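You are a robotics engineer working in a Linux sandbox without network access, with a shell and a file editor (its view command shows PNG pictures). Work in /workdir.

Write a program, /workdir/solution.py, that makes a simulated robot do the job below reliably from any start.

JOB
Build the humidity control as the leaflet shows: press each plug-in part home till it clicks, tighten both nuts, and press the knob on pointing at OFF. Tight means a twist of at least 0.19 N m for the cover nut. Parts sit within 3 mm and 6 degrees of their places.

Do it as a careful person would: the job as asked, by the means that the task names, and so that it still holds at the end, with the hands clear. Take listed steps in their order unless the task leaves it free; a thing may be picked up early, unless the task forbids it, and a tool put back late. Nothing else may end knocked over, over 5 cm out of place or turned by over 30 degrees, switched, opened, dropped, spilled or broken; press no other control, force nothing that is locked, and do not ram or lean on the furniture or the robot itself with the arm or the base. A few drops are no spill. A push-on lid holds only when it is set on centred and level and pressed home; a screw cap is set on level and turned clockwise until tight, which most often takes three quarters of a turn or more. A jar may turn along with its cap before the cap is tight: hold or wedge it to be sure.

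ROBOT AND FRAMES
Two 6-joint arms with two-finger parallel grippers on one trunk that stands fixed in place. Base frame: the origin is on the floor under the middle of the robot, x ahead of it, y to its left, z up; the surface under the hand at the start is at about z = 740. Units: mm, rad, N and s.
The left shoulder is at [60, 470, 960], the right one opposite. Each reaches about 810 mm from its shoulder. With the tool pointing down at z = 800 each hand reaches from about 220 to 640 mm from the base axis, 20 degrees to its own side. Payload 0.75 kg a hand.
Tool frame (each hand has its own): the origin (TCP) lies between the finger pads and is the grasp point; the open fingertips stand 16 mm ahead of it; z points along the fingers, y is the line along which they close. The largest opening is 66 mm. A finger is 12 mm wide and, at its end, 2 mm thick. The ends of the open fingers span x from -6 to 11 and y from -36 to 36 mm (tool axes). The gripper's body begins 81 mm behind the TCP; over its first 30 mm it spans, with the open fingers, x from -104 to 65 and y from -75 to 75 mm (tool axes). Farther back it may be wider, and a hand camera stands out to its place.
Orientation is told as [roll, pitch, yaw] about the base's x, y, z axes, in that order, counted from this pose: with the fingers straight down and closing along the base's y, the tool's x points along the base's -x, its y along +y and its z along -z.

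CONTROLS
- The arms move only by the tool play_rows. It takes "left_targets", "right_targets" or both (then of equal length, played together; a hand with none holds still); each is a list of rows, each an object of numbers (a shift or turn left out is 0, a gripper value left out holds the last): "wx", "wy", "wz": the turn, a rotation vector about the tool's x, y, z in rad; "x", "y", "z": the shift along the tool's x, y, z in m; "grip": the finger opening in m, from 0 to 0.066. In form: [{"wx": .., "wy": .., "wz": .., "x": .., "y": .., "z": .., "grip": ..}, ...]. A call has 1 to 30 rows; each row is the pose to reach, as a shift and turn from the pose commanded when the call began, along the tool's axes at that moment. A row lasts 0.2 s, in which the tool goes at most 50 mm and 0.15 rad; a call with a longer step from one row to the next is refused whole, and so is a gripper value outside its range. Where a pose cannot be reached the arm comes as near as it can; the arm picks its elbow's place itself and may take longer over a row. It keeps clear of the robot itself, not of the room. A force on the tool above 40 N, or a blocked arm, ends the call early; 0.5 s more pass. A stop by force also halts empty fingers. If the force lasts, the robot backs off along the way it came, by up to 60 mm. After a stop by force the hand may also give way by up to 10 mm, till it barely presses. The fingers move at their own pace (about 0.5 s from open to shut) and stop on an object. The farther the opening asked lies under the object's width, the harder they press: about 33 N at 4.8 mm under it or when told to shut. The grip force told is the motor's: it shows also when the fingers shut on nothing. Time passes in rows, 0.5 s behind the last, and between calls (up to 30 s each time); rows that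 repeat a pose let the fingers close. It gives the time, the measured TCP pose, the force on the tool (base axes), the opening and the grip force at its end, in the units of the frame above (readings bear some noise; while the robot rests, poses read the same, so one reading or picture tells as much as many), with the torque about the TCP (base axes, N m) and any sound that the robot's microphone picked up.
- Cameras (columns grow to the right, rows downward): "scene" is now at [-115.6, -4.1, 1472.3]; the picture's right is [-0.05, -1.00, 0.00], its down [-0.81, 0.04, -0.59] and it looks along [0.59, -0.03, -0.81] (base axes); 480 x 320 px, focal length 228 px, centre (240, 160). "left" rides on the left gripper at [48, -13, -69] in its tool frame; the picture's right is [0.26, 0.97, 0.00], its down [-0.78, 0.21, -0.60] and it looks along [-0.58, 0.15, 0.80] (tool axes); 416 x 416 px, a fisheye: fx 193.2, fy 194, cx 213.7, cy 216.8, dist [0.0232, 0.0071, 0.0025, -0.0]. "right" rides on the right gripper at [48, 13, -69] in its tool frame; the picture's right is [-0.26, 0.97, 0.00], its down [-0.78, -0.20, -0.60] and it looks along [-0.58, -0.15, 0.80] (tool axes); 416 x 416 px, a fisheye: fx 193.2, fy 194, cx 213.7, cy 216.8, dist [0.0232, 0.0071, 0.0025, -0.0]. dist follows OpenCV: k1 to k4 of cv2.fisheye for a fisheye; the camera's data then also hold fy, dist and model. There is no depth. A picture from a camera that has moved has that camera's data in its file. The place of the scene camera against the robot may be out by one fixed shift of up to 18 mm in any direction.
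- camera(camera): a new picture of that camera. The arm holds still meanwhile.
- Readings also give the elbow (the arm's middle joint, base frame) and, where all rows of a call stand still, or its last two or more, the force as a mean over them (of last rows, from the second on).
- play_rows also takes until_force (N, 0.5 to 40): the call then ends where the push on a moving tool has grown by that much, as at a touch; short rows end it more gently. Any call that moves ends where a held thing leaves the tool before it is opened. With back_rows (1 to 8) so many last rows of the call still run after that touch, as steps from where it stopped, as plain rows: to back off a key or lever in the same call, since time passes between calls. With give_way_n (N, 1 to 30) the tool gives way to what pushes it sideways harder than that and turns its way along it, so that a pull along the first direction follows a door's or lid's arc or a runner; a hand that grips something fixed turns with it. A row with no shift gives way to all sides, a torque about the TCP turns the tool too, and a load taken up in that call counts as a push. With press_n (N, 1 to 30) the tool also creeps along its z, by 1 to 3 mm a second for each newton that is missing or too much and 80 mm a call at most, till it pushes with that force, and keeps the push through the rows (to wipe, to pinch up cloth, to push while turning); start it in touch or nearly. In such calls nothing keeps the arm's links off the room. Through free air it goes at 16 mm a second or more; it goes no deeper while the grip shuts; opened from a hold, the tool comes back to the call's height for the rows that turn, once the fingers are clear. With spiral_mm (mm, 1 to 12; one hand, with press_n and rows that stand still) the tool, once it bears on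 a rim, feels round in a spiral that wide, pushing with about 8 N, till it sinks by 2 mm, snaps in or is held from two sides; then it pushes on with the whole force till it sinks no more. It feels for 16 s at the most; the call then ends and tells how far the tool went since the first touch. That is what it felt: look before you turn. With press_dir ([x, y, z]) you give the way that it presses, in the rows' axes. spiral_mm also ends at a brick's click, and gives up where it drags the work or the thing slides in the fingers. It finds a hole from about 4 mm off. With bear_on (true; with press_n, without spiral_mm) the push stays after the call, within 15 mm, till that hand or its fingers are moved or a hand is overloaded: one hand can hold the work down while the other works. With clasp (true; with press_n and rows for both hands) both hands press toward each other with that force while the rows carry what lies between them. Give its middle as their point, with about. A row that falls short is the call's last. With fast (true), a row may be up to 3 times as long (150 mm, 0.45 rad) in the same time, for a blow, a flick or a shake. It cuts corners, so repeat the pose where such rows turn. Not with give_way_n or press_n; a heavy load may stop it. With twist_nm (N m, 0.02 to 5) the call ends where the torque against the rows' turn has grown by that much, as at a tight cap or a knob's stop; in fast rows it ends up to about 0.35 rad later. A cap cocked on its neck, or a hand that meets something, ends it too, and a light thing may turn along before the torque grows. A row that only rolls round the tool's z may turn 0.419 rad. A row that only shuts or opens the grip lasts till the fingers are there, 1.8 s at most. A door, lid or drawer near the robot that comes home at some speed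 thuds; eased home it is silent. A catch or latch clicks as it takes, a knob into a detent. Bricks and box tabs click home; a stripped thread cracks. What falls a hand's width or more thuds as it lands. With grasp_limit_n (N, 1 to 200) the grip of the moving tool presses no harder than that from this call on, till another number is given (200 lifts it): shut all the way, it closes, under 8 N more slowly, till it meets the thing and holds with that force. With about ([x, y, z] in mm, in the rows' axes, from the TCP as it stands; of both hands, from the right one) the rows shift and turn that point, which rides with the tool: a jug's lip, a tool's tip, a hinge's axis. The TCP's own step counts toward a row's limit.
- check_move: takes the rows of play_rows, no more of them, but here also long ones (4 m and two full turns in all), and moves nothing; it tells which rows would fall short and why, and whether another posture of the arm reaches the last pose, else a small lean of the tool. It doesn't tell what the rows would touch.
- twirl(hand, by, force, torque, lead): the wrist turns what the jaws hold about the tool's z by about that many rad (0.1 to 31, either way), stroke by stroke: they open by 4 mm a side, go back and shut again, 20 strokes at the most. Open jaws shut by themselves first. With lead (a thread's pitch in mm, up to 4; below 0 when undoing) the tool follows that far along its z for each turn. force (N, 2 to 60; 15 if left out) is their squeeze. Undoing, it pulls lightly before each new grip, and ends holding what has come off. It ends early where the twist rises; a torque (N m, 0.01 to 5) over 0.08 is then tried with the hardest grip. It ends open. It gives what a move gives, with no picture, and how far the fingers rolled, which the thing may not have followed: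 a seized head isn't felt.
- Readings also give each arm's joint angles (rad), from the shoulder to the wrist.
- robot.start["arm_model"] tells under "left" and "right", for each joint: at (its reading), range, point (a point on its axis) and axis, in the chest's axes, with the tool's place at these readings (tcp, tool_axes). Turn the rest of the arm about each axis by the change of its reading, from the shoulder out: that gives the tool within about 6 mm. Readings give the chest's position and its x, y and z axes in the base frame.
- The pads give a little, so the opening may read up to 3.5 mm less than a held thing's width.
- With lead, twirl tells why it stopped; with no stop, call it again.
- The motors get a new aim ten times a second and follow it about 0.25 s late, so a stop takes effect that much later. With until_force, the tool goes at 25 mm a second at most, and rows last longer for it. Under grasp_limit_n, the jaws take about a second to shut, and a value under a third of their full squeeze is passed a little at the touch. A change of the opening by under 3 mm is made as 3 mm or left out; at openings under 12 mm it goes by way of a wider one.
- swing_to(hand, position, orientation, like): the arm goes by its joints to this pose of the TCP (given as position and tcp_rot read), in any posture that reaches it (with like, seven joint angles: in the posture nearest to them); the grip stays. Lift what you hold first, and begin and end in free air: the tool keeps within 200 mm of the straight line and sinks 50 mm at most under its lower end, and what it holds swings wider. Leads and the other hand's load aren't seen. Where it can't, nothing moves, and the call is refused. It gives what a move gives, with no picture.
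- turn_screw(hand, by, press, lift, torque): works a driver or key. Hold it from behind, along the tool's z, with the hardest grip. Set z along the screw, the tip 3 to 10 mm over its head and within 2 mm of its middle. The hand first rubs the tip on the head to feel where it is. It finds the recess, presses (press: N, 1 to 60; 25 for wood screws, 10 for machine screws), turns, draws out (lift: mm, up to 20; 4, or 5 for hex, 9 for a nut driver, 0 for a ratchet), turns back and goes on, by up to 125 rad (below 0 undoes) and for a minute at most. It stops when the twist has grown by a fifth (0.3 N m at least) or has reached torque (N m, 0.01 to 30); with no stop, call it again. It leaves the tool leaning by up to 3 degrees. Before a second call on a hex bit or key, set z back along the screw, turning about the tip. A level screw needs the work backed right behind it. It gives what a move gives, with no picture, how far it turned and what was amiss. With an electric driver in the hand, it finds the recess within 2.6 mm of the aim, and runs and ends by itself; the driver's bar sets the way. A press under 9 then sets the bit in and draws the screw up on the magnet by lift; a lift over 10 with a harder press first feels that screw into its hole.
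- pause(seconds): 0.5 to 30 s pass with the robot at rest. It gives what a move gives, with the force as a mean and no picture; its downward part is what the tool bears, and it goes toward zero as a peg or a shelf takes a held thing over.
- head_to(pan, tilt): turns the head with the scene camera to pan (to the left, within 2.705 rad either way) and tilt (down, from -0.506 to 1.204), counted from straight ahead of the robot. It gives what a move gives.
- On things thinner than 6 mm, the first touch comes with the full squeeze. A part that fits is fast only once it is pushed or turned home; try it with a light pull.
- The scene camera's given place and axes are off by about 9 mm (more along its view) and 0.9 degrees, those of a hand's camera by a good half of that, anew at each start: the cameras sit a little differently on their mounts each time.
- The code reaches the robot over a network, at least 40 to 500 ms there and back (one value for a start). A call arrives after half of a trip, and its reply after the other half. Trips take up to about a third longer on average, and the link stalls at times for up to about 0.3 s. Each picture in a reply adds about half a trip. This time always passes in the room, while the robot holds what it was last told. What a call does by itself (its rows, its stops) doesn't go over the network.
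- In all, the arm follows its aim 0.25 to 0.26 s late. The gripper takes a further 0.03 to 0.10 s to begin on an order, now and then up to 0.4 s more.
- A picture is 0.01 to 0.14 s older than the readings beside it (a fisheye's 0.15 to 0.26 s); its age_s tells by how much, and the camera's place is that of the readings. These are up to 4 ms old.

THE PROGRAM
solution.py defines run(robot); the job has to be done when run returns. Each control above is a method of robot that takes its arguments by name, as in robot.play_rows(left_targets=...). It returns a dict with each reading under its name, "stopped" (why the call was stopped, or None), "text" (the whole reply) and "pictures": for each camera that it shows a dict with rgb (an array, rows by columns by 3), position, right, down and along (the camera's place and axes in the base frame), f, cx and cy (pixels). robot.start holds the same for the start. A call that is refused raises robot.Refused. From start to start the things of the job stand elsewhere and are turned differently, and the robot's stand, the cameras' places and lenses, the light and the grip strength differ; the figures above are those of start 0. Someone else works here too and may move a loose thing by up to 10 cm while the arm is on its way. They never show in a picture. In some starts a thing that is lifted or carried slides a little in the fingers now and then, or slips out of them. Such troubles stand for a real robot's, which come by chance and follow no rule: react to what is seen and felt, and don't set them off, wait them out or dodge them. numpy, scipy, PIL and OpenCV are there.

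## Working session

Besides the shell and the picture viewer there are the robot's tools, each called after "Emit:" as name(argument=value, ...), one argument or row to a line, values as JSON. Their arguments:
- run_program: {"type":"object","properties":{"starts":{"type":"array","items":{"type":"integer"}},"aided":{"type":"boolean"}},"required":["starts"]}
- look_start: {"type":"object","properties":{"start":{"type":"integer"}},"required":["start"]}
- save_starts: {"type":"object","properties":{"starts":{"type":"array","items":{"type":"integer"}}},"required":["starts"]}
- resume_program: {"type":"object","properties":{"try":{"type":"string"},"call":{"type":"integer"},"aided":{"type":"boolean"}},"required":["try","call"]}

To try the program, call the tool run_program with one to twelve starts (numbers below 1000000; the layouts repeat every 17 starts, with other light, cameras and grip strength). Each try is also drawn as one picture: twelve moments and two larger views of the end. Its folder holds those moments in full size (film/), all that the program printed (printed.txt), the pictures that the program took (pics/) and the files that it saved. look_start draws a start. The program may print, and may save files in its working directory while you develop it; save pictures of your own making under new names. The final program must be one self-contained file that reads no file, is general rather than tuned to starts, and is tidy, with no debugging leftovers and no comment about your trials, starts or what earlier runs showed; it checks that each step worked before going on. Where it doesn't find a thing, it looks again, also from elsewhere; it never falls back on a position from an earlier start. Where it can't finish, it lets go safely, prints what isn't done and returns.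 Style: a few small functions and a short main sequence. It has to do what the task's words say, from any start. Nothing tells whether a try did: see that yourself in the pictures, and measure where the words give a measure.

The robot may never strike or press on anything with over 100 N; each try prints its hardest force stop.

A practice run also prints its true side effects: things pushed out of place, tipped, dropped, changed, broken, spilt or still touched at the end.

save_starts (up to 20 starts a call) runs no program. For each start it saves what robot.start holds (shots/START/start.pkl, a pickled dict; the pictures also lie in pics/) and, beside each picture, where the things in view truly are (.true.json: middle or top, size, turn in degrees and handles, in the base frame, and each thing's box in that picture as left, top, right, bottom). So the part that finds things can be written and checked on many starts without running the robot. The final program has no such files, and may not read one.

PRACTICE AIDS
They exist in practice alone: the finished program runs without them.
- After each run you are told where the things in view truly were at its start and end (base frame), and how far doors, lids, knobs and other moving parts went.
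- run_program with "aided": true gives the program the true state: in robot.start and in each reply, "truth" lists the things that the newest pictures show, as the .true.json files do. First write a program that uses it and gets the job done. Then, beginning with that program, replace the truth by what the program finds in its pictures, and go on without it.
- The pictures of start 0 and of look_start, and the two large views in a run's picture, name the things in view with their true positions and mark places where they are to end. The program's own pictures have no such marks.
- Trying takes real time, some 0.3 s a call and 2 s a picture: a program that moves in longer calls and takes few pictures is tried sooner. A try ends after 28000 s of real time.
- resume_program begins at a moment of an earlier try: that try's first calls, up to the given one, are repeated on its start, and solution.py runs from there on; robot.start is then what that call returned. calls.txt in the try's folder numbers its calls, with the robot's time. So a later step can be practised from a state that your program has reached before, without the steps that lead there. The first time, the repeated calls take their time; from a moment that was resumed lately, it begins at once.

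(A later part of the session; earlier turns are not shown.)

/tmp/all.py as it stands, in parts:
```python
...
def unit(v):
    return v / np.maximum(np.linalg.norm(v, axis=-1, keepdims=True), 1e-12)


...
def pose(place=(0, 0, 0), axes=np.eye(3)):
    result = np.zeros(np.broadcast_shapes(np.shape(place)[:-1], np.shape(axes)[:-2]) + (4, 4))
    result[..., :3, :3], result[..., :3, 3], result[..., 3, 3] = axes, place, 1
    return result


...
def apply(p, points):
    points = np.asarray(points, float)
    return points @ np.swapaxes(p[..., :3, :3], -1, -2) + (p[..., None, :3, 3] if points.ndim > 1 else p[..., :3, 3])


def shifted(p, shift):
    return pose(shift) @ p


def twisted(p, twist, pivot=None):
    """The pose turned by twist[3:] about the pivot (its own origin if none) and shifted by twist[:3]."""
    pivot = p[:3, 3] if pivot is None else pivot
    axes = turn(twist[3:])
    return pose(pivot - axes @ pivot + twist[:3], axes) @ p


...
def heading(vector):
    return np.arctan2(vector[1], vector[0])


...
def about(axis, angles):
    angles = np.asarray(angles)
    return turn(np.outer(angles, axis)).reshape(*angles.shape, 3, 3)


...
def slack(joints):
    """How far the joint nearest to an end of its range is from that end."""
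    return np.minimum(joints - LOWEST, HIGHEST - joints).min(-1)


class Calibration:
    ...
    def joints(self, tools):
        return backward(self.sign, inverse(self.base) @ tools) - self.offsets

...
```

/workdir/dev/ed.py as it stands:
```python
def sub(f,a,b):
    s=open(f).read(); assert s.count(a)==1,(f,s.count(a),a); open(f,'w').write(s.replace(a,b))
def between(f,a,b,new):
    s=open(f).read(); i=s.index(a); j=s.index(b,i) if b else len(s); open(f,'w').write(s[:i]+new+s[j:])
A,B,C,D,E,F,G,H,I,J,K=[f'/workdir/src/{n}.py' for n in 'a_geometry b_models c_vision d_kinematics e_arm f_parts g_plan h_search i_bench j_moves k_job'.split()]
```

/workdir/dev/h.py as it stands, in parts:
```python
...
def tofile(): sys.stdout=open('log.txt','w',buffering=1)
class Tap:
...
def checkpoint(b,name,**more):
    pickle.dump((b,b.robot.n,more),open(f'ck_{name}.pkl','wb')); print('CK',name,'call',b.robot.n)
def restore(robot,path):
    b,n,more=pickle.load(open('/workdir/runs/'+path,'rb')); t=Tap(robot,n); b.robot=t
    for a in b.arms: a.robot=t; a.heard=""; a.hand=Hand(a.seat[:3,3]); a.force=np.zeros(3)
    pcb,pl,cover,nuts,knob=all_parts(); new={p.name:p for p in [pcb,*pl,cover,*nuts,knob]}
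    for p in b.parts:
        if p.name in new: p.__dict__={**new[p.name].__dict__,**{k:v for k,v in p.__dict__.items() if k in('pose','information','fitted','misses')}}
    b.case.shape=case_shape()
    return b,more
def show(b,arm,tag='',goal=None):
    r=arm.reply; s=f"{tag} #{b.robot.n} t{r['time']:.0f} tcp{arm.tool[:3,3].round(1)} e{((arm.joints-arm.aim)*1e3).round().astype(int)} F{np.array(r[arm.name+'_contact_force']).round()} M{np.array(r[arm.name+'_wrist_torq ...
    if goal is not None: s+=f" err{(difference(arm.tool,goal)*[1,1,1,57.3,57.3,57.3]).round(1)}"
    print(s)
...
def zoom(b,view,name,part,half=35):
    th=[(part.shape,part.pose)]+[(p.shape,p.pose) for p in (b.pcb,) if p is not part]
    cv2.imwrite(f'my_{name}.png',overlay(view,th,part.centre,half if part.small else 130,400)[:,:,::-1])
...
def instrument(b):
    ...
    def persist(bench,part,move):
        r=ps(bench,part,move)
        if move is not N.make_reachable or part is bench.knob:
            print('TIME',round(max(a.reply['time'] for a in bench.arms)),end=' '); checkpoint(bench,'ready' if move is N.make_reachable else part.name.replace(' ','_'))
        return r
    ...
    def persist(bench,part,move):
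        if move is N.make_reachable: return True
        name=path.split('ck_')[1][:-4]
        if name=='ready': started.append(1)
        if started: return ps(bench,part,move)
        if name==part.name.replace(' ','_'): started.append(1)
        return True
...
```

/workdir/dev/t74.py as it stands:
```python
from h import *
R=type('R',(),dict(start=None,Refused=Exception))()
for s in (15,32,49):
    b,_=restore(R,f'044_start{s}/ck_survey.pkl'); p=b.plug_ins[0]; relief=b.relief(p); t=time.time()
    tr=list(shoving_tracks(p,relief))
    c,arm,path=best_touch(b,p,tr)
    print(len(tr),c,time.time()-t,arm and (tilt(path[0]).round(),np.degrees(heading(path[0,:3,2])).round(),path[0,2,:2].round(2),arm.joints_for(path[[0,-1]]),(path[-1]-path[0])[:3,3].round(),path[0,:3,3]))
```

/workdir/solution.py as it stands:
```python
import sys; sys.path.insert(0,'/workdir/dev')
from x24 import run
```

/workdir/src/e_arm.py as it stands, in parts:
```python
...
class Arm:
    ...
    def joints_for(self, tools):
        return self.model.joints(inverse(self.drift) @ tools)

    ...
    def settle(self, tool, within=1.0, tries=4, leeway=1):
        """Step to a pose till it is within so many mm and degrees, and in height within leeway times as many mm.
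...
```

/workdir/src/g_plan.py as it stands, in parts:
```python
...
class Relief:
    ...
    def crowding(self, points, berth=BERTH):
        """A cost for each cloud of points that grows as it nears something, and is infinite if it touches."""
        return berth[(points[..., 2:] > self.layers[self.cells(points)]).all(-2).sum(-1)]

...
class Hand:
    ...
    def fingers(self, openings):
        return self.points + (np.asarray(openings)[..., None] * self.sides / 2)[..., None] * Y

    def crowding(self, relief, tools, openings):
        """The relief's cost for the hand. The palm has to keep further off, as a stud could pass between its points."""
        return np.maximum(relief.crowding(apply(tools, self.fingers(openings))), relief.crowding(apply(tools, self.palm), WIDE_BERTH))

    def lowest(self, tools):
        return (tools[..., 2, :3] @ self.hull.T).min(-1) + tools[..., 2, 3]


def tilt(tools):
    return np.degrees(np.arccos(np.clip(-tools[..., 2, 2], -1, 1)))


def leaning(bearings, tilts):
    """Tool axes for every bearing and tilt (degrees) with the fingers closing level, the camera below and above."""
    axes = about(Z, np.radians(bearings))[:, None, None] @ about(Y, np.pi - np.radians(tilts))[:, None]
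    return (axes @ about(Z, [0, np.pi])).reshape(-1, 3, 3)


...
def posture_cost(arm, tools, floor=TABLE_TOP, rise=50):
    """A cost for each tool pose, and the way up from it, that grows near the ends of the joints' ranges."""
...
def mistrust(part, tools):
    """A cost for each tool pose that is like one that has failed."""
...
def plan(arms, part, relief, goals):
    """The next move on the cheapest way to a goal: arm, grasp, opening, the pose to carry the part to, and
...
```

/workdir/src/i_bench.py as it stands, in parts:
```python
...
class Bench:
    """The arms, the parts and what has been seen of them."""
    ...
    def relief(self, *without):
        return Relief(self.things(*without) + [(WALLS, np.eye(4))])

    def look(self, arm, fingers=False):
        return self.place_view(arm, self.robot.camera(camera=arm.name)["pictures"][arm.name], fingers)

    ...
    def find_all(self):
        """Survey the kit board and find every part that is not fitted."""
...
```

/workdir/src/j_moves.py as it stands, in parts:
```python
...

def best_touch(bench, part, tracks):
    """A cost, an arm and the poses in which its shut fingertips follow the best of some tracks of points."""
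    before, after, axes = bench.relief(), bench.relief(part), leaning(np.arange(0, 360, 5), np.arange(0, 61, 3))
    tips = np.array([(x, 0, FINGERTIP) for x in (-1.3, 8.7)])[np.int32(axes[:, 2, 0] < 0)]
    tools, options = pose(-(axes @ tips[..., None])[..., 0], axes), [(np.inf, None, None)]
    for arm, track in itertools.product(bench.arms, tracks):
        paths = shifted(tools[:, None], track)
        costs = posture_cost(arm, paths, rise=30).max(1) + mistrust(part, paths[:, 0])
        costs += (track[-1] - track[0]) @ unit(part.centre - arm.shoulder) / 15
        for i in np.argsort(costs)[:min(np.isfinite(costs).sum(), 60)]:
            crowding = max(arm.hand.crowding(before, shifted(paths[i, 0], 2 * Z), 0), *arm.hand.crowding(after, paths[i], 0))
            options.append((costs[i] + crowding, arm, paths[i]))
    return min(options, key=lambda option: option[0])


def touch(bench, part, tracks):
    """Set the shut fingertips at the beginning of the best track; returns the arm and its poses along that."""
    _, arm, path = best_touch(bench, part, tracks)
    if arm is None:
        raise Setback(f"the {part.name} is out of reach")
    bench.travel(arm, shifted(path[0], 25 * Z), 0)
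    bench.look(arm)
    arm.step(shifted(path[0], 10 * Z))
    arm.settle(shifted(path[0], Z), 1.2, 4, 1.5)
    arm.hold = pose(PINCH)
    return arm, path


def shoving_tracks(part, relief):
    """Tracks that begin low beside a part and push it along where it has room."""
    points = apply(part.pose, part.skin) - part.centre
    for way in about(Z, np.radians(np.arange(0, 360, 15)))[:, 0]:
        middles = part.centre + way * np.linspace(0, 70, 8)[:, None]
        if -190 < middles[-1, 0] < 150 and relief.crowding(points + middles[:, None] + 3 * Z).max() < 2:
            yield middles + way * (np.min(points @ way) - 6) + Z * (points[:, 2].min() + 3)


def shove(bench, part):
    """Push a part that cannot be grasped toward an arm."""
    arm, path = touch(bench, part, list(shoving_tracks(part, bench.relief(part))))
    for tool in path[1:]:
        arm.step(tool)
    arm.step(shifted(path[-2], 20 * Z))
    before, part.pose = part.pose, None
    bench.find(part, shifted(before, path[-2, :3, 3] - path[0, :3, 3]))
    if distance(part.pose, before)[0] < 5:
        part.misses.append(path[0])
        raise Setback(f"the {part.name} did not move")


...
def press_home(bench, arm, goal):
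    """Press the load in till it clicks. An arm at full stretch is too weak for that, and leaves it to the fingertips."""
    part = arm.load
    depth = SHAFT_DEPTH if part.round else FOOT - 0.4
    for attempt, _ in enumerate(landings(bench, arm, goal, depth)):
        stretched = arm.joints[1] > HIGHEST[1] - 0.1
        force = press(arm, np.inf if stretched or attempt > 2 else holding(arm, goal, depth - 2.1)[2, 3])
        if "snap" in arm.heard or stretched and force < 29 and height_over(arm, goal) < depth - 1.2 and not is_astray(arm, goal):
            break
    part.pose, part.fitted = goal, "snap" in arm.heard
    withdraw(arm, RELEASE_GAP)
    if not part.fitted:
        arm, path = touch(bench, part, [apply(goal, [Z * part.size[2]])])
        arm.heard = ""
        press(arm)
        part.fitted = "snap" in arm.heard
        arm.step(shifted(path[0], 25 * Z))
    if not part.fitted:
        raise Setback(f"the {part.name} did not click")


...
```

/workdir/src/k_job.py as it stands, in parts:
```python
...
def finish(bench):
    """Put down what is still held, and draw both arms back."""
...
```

```bash
cd /workdir/dev; export OMP_NUM_THREADS=1 OPENBLAS_NUM_THREADS=1; cat > t75.py <<'EOF'
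from h import *
R=type('R',(),dict(start=None,Refused=Exception))()
b,_=restore(R,f'044_start32/ck_survey.pkl'); p=b.plug_ins[0]; rel=b.relief(); a=b.arms[1]
print(list(shoving_tracks(p,b.relief(p)))[0][[0,-1]], apply(p.pose,p.shape.corners).min(0),apply(p.pose,p.shape.corners).max(0))
B_,T_,R_=np.arange(-10,71,3),np.arange(36,80,3),np.arange(0,360,10)
ax=(about(Z,np.radians(B_))[:,None,None]@about(Y,np.pi-np.radians(T_))[:,None]@about(Z,np.radians(R_))).reshape(-1,3,3)
idx=np.array(list(itertools.product(B_,T_,R_)))
for op in (0,30,60):
  for pt in [(137,71,3),(137,71,6),(143,70,4),(131,70,4)]:
    for side in ((1,) if op==0 else (-1,1)):
        corners=np.array([(x,side*op/2+y,15) for x in(-1.3,8.7) for y in((-1.3,1.3) if op==0 else (0,side*1.3))])
        tips=corners[(ax[:,2]@corners.T).argmin(1)]
        tools=pose(np.array(pt)-(ax@tips[...,None])[...,0],ax)
        q=a.model.joints(tools); s=slack(q); low=a.hand.lowest(tools)
        ok=np.flatnonzero((s>0.012)&(low>-60))
        cr=np.concatenate([a.hand.crowding(rel,tools[i],op) for i in np.array_split(ok,1+len(ok)//50)]) if len(ok) else np.zeros(0)
        g=np.isfinite(cr); good=ok[g]; c=cr[g]+0.05/s[good]
        print(op,pt,side,len(ok),len(good),[(idx[good[i]].tolist(),round(float(cr[g][i]),1),round(float(s[good[i]]),2)) for i in np.argsort(c)[:3]])
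EOF
python t75.py
```

```text
[[136.46  71.76   2.82]
 [136.46   1.76   2.82]] [124.99  39.69  -0.18] [148.74  65.76   8.49]
0 (137, 71, 3) 1 1295 0 []
0 (137, 71, 6) 1 1697 14 [([41, 54, 30], 2.5, 0.03), ([35, 54, 20], 3.0, 0.03), ([38, 54, 20], 3.0, 0.03)]
0 (143, 70, 4) 1 353 0 []
0 (131, 70, 4) 1 2697 3 [([35, 48, 20], 6.0, 0.01), ([38, 48, 30], 6.0, 0.01), ([32, 48, 20], 6.0, 0.01)]
30 (137, 71, 3) -1 1394 0 []
30 (137, 71, 3) 1 1397 0 []
30 (137, 71, 6) -1 1787 10 [([38, 54, 20], 1.0, 0.03), ([41, 54, 20], 1.0, 0.03), ([44, 54, 20], 1.0, 0.03)]
30 (137, 71, 6) 1 1784 0 []
30 (143, 70, 4) -1 536 0 []
30 (143, 70, 4) 1 527 0 []
30 (131, 70, 4) -1 2801 0 []
30 (131, 70, 4) 1 2808 0 []
60 (137, 71, 3) -1 1842 0 []
60 (137, 71, 3) 1 1835 0 []
60 (137, 71, 6) -1 2210 4 [([47, 54, 30], 2.5, 0.02), ([44, 54, 30], 3.0, 0.02), ([50, 54, 30], 2.5, 0.01)]
60 (137, 71, 6) 1 2195 5 [([29, 51, 0], 2.5, 0.03), ([26, 51, 0], 3.0, 0.03), ([32, 51, 0], 2.5, 0.02)]
60 (143, 70, 4) -1 1024 0 []
60 (143, 70, 4) 1 1012 0 []
60 (131, 70, 4) -1 3150 0 []
60 (131, 70, 4) 1 3144 0 []
```

```bash
cd /workdir/dev; export OMP_NUM_THREADS=1 OPENBLAS_NUM_THREADS=1; cat > /tmp/e6.py <<'EOF'
from ed import *
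sub(G,'''def leaning(bearings, tilts):
    """Tool axes for every bearing and tilt (degrees) with the fingers closing level, the camera below and above."""
    axes = about(Z, np.radians(bearings))[:, None, None] @ about(Y, np.pi - np.radians(tilts))[:, None]
    return (axes @ about(Z, [0, np.pi])).reshape(-1, 3, 3)
''','''def leaning(bearings, tilts, rolls=(0, 180)):
    """Tool axes for every bearing, tilt and roll (degrees); with no roll, the camera is below the fingers."""
    axes = about(Z, np.radians(bearings))[:, None, None] @ about(Y, np.pi - np.radians(tilts))[:, None]
    return (axes @ about(Z, np.radians(rolls))).reshape(-1, 3, 3)
''')
between(J,'def best_touch(','def touch(','''def best_touch(bench, part, tracks, rolls):
    """A cost, an arm and the poses in which its shut fingertips follow the best of some tracks of points."""
    before, after, axes = bench.relief(), bench.relief(part), leaning(np.arange(0, 360, 5), np.arange(0, 61, 3), rolls)
    corners = np.array(list(itertools.product((-1.3, 8.7), (-1.3, 1.3), [FINGERTIP])))
    tips = corners[(axes[:, 2] @ corners.T).argmin(1)]
    tools, options = pose(-(axes @ tips[..., None])[..., 0], axes), [(np.inf, None, None)]
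    for arm, track in itertools.product(bench.arms, tracks):
        paths = shifted(tools[:, None], track)
        costs = posture_cost(arm, paths, rise=30).max(1) + mistrust(part, paths[:, 0])
        costs += (track[-1] - track[0]) @ unit(part.centre - arm.shoulder) / 15
        for i in np.argsort(costs)[:min(np.isfinite(costs).sum(), 400 // len(tracks))]:
            crowding = arm.hand.crowding(before, paths[i, 0], 0)
            options.append((costs[i] + max(crowding, *arm.hand.crowding(after, paths[i], 0)), arm, paths[i]))
    return min(options, key=lambda option: option[0])


''')
sub(J,'''def touch(bench, part, tracks):''','''def touch(bench, part, tracks, rolls):''')
sub(J,"best_touch(bench, part, tracks)\n","best_touch(bench, part, tracks, rolls)\n")
sub(J,"arm.settle(shifted(path[0], Z), 1.2, 4, 1.5)","arm.settle(path[0], 1, 4)")
sub(J,"Z * (points[:, 2].min() + 3)","Z * (points[:, 2].min() + 6)")
sub(J,"list(shoving_tracks(part, bench.relief(part))))","list(shoving_tracks(part, bench.relief(part))), (-25, 0, 25, 155, 180, 205))")
sub(J,"[apply(goal, [Z * part.size[2]])])","[apply(goal, [Z * (part.size[2] + 1)])], (0, 180))")
EOF
PYTHONPATH=. python /tmp/e6.py; sed -i 's/best_touch(b,p,tr)/best_touch(b,p,tr,(-25,0,25,155,180,205))/' t74.py; cat >> t74.py <<'EOF'
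p0=p.pose
for y in (-20,-40,-60,-90):
    o=[]
    for yaw in (0,30,60):
        p.pose=twisted(p0,np.r_[0,y,0,0,0,np.radians(yaw)],p.centre if 0 else apply(p0,p.middle)); r=plan(b.arms,p,b.relief(p),p.seat@p.twins)
        o.append(r and (round(float(tilt(p.pose@r[1]))),round(float(slack(r[0].model.joints(p.pose@r[1]))),2),float(r[0].hand.crowding(b.relief(p),p.pose@r[1],r[2]))))
    print(y,o)
EOF
python t74.py
```

```text
2 inf 0.5724427700042725 None
2 inf 0.524773359298706 None
2 inf 0.49893617630004883 None
-20 [None, None, None]
-40 [None, None, (45, 0.03, 1.0)]
-60 [None, None, (45, 0.04, 3.0)]
-90 [(30, 0.05, 2.5), (30, 0.09, 2.5), (40, 0.1, 0.4)]
```

```bash
cd /workdir/dev; export OMP_NUM_THREADS=1 OPENBLAS_NUM_THREADS=1; cat > t76.py <<'EOF'
from h import *
R=type('R',(),dict(start=None,Refused=Exception))()
for s in (15,32,49):
  b,_=restore(R,f'044_start{s}/ck_survey.pkl'); p=b.plug_ins[0]; before,after=b.relief(),b.relief(p); a=b.arms[1]
  B_,T_,R_=np.arange(10,61,5),np.arange(42,70,3),(-25,0,15,25,35,45)
  axes=leaning(B_,T_,R_); idx=np.array(list(itertools.product(B_,T_,R_)))
  corners = np.array(list(itertools.product((-1.3, 8.7), (-1.3, 1.3), [FINGERTIP])))
  tips = corners[(axes[:, 2] @ corners.T).argmin(1)]; tools=pose(-(axes @ tips[..., None])[..., 0], axes)
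  for track in shoving_tracks(p,after):
    paths=shifted(tools[:,None],track); pc=posture_cost(a,paths,rise=30)
    c0=a.hand.crowding(before,paths[:,0],0); ok=np.flatnonzero(np.isfinite(c0+pc[:,0]))
    print(s,track[[0,-1]].round(1).tolist(),len(ok))
    for i in ok[:6]: print('  ',idx[i],c0[i],pc[i].round(1),a.hand.crowding(after,paths[i],0))
EOF
python t76.py
```

```text
15 [[136.6, 71.9, 5.8], [136.6, 1.9, 5.8]] 13
   [30 51 25] 1.0 [7.2 3.8 2.4 2.  2.2 inf inf inf] [ 1.  1.  1.  1.  1.  1. inf inf]
   [30 54 25] 6.0 [4.6 3.7 inf inf inf inf inf inf] [ 6.  6.  6.  6.  6.  6. inf inf]
   [35 51 15] 3.0 [6.7 3.7 2.3 2.1 2.2 3.9 inf inf] [3.  0.7 0.4 0.4 0.4 0.7 inf inf]
   [35 51 25] 1.0 [6.6 3.7 2.3 2.1 2.2 3.9 inf inf] [0.4 0.4 0.4 0.4 0.4 0.7 inf inf]
   [35 51 35] 6.0 [6.4 3.6 2.3 2.1 2.3 4.1 inf inf] [ 6.  6.  6.  6.  6.  6. inf inf]
   [35 54 25] 2.5 [4.3 inf inf inf inf inf inf inf] [2.5 2.5 2.5 2.5 2.5 inf inf inf]
15 [[136.6, 33.5, 5.8], [136.6, 103.5, 5.8]] 164
   [10 45 35] 3.0 [7.6 inf inf inf inf inf inf inf] [ 3. inf inf inf inf inf inf inf]
   [10 48 15] 1.0 [5.2 inf inf inf inf inf inf inf] [ 1.  1. inf inf inf inf inf inf]
   [10 48 25] 6.0 [4.8 inf inf inf inf inf inf inf] [ 6. inf inf inf inf inf inf inf]
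   [10 51 15] 6.0 [3.7 7.1 inf inf inf inf inf inf] [ 6.  6. inf inf inf inf inf inf]
   [15 42 35] 1.0 [8.7 inf inf inf inf inf inf inf] [ 1. inf inf inf inf inf inf inf]
   [15 42 45] 2.5 [7.3 inf inf inf inf inf inf inf] [2.5 inf inf inf inf inf inf 2.5]
32 [[136.5, 71.8, 5.8], [136.5, 1.8, 5.8]] 8
   [30 54 25] 6.0 [5.2 3.5 inf inf inf inf inf inf] [ 6.  6.  6.  6.  6.  6. inf inf]
   [35 51 15] 3.0 [8.7 4.2 2.5 2.1 2.  2.9 inf inf] [3.  0.7 0.4 0.4 0.4 0.7 inf inf]
   [35 51 25] 1.0 [8.4 4.2 2.5 2.1 2.  2.9 inf inf] [0.4 0.4 0.4 0.4 0.4 0.7 inf inf]
   [35 51 35] 6.0 [8.1 4.1 2.5 2.1 2.1 3.  inf inf] [ 6.  6.  6.  6.  6.  6. inf inf]
   [35 54 25] 2.5 [4.9 4.7 inf inf inf inf inf inf] [2.5 2.5 2.5 2.5 2.5 inf inf inf]
   [40 54 25] 1.0 [5.4 3.3 3.2 3.3 3.5 3.7 3.5 2.9] [ 1.  1.  1.  1.  3. inf inf inf]
32 [[136.5, 33.7, 5.8], [136.5, 103.7, 5.8]] 156
   [10 48 15] 1.0 [6.2 inf inf inf inf inf inf inf] [ 1.  1. inf inf inf inf inf inf]
   [10 48 25] 6.0 [5.6 inf inf inf inf inf inf inf] [ 6. inf inf inf inf inf inf inf]
   [10 51 15] 6.0 [4.2 inf inf inf inf inf inf inf] [ 6.  6. inf inf inf inf inf inf]
   [15 45 15] 1.0 [5.8 inf inf inf inf inf inf inf] [0.4 0.4 0.7 inf inf inf inf inf]
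   [15 45 25] 0.4 [5.3 inf inf inf inf inf inf inf] [0.4 0.7 inf inf inf inf inf inf]
   [15 45 35] 2.5 [4.9 inf inf inf inf inf inf inf] [2.5 inf inf inf inf inf inf inf]
49 [[136.4, 72.0, 5.9], [136.4, 2.0, 5.9]] 2
   [35 54 25] 2.5 [5.3 4.4 inf inf inf inf inf inf] [2.5 2.5 2.5 2.5 2.5 inf inf inf]
   [40 54 25] 1.0 [5.9 3.5 3.2 3.2 3.4 3.5 3.3 2.8] [ 1.  1.  1.  1.  3. inf inf inf]
49 [[136.4, 33.6, 5.9], [136.4, 103.6, 5.9]] 151
   [10 48 15] 1.0 [6.7 inf inf inf inf inf inf inf] [ 1.  1. inf inf inf inf inf inf]
   [10 48 25] 6.0 [ 6. inf inf inf inf inf inf inf] [ 6. inf inf inf inf inf inf inf]
   [10 51 15] 6.0 [4.4 inf inf inf inf inf inf inf] [ 6.  6. inf inf inf inf inf inf]
   [15 45 15] 1.0 [6.1 inf inf inf inf inf inf inf] [0.4 0.4 0.7 inf inf inf inf inf]
   [15 45 25] 1.0 [5.7 inf inf inf inf inf inf inf] [0.4 0.7 inf inf inf inf inf inf]
   [15 45 35] 2.5 [5.2 inf inf inf inf inf inf inf] [2.5 inf inf inf inf inf inf inf]
```

```bash
cd /workdir/dev; export OMP_NUM_THREADS=1 OPENBLAS_NUM_THREADS=1; cat > /tmp/e7.py <<'EOF'
from ed import *
sub(J,'''    for way in about(Z, np.radians(np.arange(0, 360, 15)))[:, 0]:
        middles = part.centre + way * np.linspace(0, 70, 8)[:, None]
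''','''    for way, length in itertools.product(about(Z, np.radians(np.arange(0, 360, 15)))[:, 0], (40, 70)):
        middles = part.centre + way * np.arange(0, length + 1, 10)[:, None]
''')
sub(J,"400 // len(tracks)","1200 // len(tracks)")
sub(J,'''        for i in np.argsort(costs)[:min(np.isfinite(costs).sum(), 1200 // len(tracks))]:
            crowding = arm.hand.crowding(before, paths[i, 0], 0)
            options.append((costs[i] + max(crowding, *arm.hand.crowding(after, paths[i], 0)), arm, paths[i]))
''','''        for i in np.argsort(costs)[:min(np.isfinite(costs).sum(), 1200 // len(tracks))]:
            if np.isfinite(crowding := arm.hand.crowding(before, paths[i, 0], 0)):
                options.append((costs[i] + max(crowding, *arm.hand.crowding(after, paths[i], 0)), arm, paths[i]))
''')
EOF
PYTHONPATH=. python /tmp/e7.py; python t74.py | head -3; cat > x24.py <<'EOF'
from h import *
def run(robot):
    tofile(); robot=Tap(robot); b=N.Bench(robot); instrument(b); b.find_all(); checkpoint(b,'survey')
    p=b.plug_ins[0]
    bt=N.best_touch
    def best_touch(*a):
        c,arm,path=bt(*a)
        if arm: print('TOUCH',round(c,1),arm.name,tilt(path[0]).round(),np.degrees(heading(path[0,:3,2])).round(),path[0,2,:2].round(2),arm.joints_for(path[0]),(path[-1]-path[0])[:3,3].round())
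        return c,arm,path
    N.best_touch=best_touch
    tc=N.touch
    def touch(*a):
        arm,path=tc(*a); show(b,arm,'before'); zoom(b,b.look(arm),f'{robot.n:04}d',p); return arm,path
    N.touch=touch
    print(N.persist(b,p,N.make_reachable)); print(N.persist(b,b.pcb,N.fit_large))
    N.finish(b)
EOF
```

```text
7 4.64316246294339 1.026771068572998 (np.float64(51.0), np.float64(40.0), array([-0.7 ,  0.33]), array([[ 0.58,  1.18,  0.78,  0.32,  0.34,  0.14],
       [ 0.52,  1.12,  0.91,  0.57,  0.31, -0.15]]), array([ 10., -39.,   0.]), array([128.52,  64.99,  21.8 ]))
7 5.304299307910722 0.9251513481140137 (np.float64(51.0), np.float64(40.0), array([-0.7 ,  0.33]), array([[ 0.58,  1.19,  0.77,  0.31,  0.35,  0.15],
```

Emit:
run_program(
  starts=[15,32,49],
)

```text
start 15: the program ran to its end; ended at 381 s after 199 calls; force stops 0; side effects: none; picture: runs/045_start15/film.png
truly, at the start (base frame, mm): circuit board middle [590.0, 145.0, 796.0], turned -90.0 degrees; control cover middle [590.0, -365.0, 783.0], turned -90.0 degrees; plug-in relay middle [496.0, 176.0, 763.0], turned 116.0 degrees; plug-in relay middle [496.0, 287.0, 757.0], turned 112.0 degrees; purple fuse middle [548.0, 25.0, 756.0], turned -134.0 degrees; red fuse middle [657.0, -58.0, 756.0], turned 9.0 degrees; humidity sensor middle [473.0, 10.0, 759.0], turned 58.0 degrees; green terminal plug middle [401.0, -334.0, 758.0], turned 111.0 degrees; orange terminal plug middle [381.0, -179.0, 758.0], turned -132.0 degrees; blue terminal plug middle [451.0, -352.0, 758.0], turned -4.0 degrees; grey terminal plug middle [381.0, -256.0, 758.0], turned 19.0 degrees; cover nut middle [465.0, -402.0, 758.0], turned 127.0 degrees; cover nut middle [438.0,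 -477.0, 758.0], turned 162.0 degrees; control knob middle [425.0, -110.0, 762.0], turned -20.0 degrees; control kit board middle [520.0, -110.0, 750.0], turned -90.0 degrees; control case middle [565.0, -110.0, 787.0], turned -90.0 degrees
truly, at the end (base frame, mm): circuit board middle [566.0, -111.0, 800.0], turned -90.0 degrees; control cover middle [590.0, -365.0, 783.0], turned -90.0 degrees; plug-in relay middle [496.0, 176.0, 763.0], turned 117.0 degrees; plug-in relay middle [496.0, 287.0, 757.0], turned 111.0 degrees; purple fuse middle [548.0, 25.0, 756.0], turned -134.0 degrees; red fuse middle [406.0, -428.0, 763.0], turned 111.0 degrees; humidity sensor middle [473.0, 10.0, 759.0], turned 58.0 degrees; green terminal plug middle [401.0, -334.0, 758.0], turned 111.0 degrees; orange terminal plug middle [381.0, -179.0, 758.0], turned -132.0 degrees; blue terminal plug middle [451.0, -352.0, 758.0], turned -4.0 degrees; grey terminal plug middle [381.0, -256.0, 758.0], turned 19.0 degrees; cover nut middle [465.0, -402.0, 758.0], turned 127.0 degrees; cover nut middle [438.0, -477.0, 758.0], turned 162.0 degrees; control knob middle [425.0, -110.0, 762.0], turned -20.0 degrees

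start 32: the program ran to its end; ended at 366 s after 162 calls; force stops 0; side effects: none; picture: runs/045_start32/film.png
truly, at the start (base frame, mm): circuit board middle [590.0, 145.0, 796.0], turned -90.0 degrees; control cover middle [590.0, -365.0, 783.0], turned -90.0 degrees; plug-in relay middle [496.0, 176.0, 763.0], turned 116.0 degrees; plug-in relay middle [496.0, 287.0, 757.0], turned 112.0 degrees; purple fuse middle [548.0, 25.0, 756.0], turned -134.0 degrees; red fuse middle [657.0, -58.0, 756.0], turned 9.0 degrees; humidity sensor middle [473.0, 10.0, 759.0], turned 58.0 degrees; green terminal plug middle [400.0, -334.0, 758.0], turned 111.0 degrees; orange terminal plug middle [381.0, -179.0, 758.0], turned -132.0 degrees; blue terminal plug middle [451.0, -353.0, 758.0], turned -4.0 degrees; grey terminal plug middle [381.0, -257.0, 758.0], turned 19.0 degrees; cover nut middle [465.0, -402.0, 758.0], turned 127.0 degrees; cover nut middle [438.0, -477.0, 758.0], turned 162.0 degrees; control knob middle [425.0, -110.0, 762.0], turned -20.0 degrees; control kit board middle [520.0, -110.0, 750.0], turned -90.0 degrees; control case middle [565.0, -110.0, 787.0], turned -90.0 degrees
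truly, at the end (base frame, mm): circuit board middle [565.0, -109.0, 800.0], turned -90.0 degrees; control cover middle [590.0, -365.0, 783.0], turned -90.0 degrees; plug-in relay middle [496.0, 176.0, 763.0], turned 117.0 degrees; plug-in relay middle [496.0, 287.0, 757.0], turned 112.0 degrees; purple fuse middle [548.0, 25.0, 756.0], turned -134.0 degrees; red fuse middle [406.0, -429.0, 763.0], turned 111.0 degrees; humidity sensor middle [473.0, 10.0, 759.0], turned 58.0 degrees; green terminal plug middle [400.0, -334.0, 758.0], turned 111.0 degrees; orange terminal plug middle [381.0, -179.0, 758.0], turned -132.0 degrees; blue terminal plug middle [451.0, -353.0, 758.0], turned -4.0 degrees; grey terminal plug middle [381.0, -257.0, 758.0], turned 19.0 degrees; cover nut middle [465.0, -402.0, 758.0], turned 127.0 degrees; cover nut middle [438.0, -477.0, 758.0], turned 162.0 degrees; control knob middle [425.0, -110.0, 762.0], turned -20.0 degrees

start 49: the program ran to its end; ended at 377 s after 189 calls; force stops 0; side effects: none; picture: runs/045_start49/film.png
truly, at the start (base frame, mm): circuit board middle [590.0, 145.0, 796.0], turned -90.0 degrees; control cover middle [590.0, -365.0, 783.0], turned -90.0 degrees; plug-in relay middle [496.0, 176.0, 763.0], turned 116.0 degrees; plug-in relay middle [496.0, 287.0, 757.0], turned 112.0 degrees; purple fuse middle [548.0, 25.0, 756.0], turned -134.0 degrees; red fuse middle [657.0, -58.0, 756.0], turned 9.0 degrees; humidity sensor middle [473.0, 10.0, 759.0], turned 58.0 degrees; green terminal plug middle [400.0, -334.0, 758.0], turned 111.0 degrees; orange terminal plug middle [381.0, -179.0, 758.0], turned -132.0 degrees; blue terminal plug middle [451.0, -353.0, 758.0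], turned -4.0 degrees; grey terminal plug middle [381.0, -257.0, 758.0], turned 19.0 degrees; cover nut middle [465.0, -402.0, 758.0], turned 127.0 degrees; cover nut middle [438.0, -477.0, 758.0], turned 162.0 degrees; control knob middle [425.0, -110.0, 762.0], turned -20.0 degrees; control kit board middle [520.0, -110.0, 750.0], turned -90.0 degrees; control case middle [565.0, -110.0, 787.0], turned -90.0 degrees
truly, at the end (base frame, mm): circuit board middle [566.0, -111.0, 800.0], turned -90.0 degrees; control cover middle [590.0, -365.0, 783.0], turned -90.0 degrees; plug-in relay middle [496.0, 176.0, 763.0], turned 117.0 degrees; plug-in relay middle [496.0, 287.0, 757.0], turned 112.0 degrees; purple fuse middle [548.0, 25.0, 756.0], turned -134.0 degrees; red fuse middle [406.0, -431.0, 763.0], turned 111.0 degrees; humidity sensor middle [473.0, 10.0, 759.0], turned 58.0 degrees; green terminal plug middle [400.0, -334.0, 758.0], turned 111.0 degrees; orange terminal plug middle [381.0, -179.0, 758.0], turned -132.0 degrees; blue terminal plug middle [451.0, -353.0, 758.0], turned -4.0 degrees; grey terminal plug middle [381.0, -257.0, 758.0], turned 19.0 degrees; cover nut middle [465.0, -402.0, 758.0], turned 127.0 degrees; cover nut middle [438.0, -477.0, 758.0], turned 162.0 degrees; control knob middle [425.0, -110.0, 762.0], turned -20.0 degrees
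```

```bash
cd /workdir/dev; cat >> h.py <<'EOF'
_instrument=instrument
def instrument(b):
    _instrument(b); pl=N.pointer_light
    def pointer_light(at,views):
        r=pl(at,views)
        if r[1] and len(views)==1: print(f' #{b.robot.n} pointer {r[1]:.2f}')
        return r
    N.pointer_light=pointer_light
EOF
cp -r ../src ../bak/src_w9b; sed -i 's/from x[0-9]* import/from x19 import/' /workdir/solution.py
```

```text
(no output)
```

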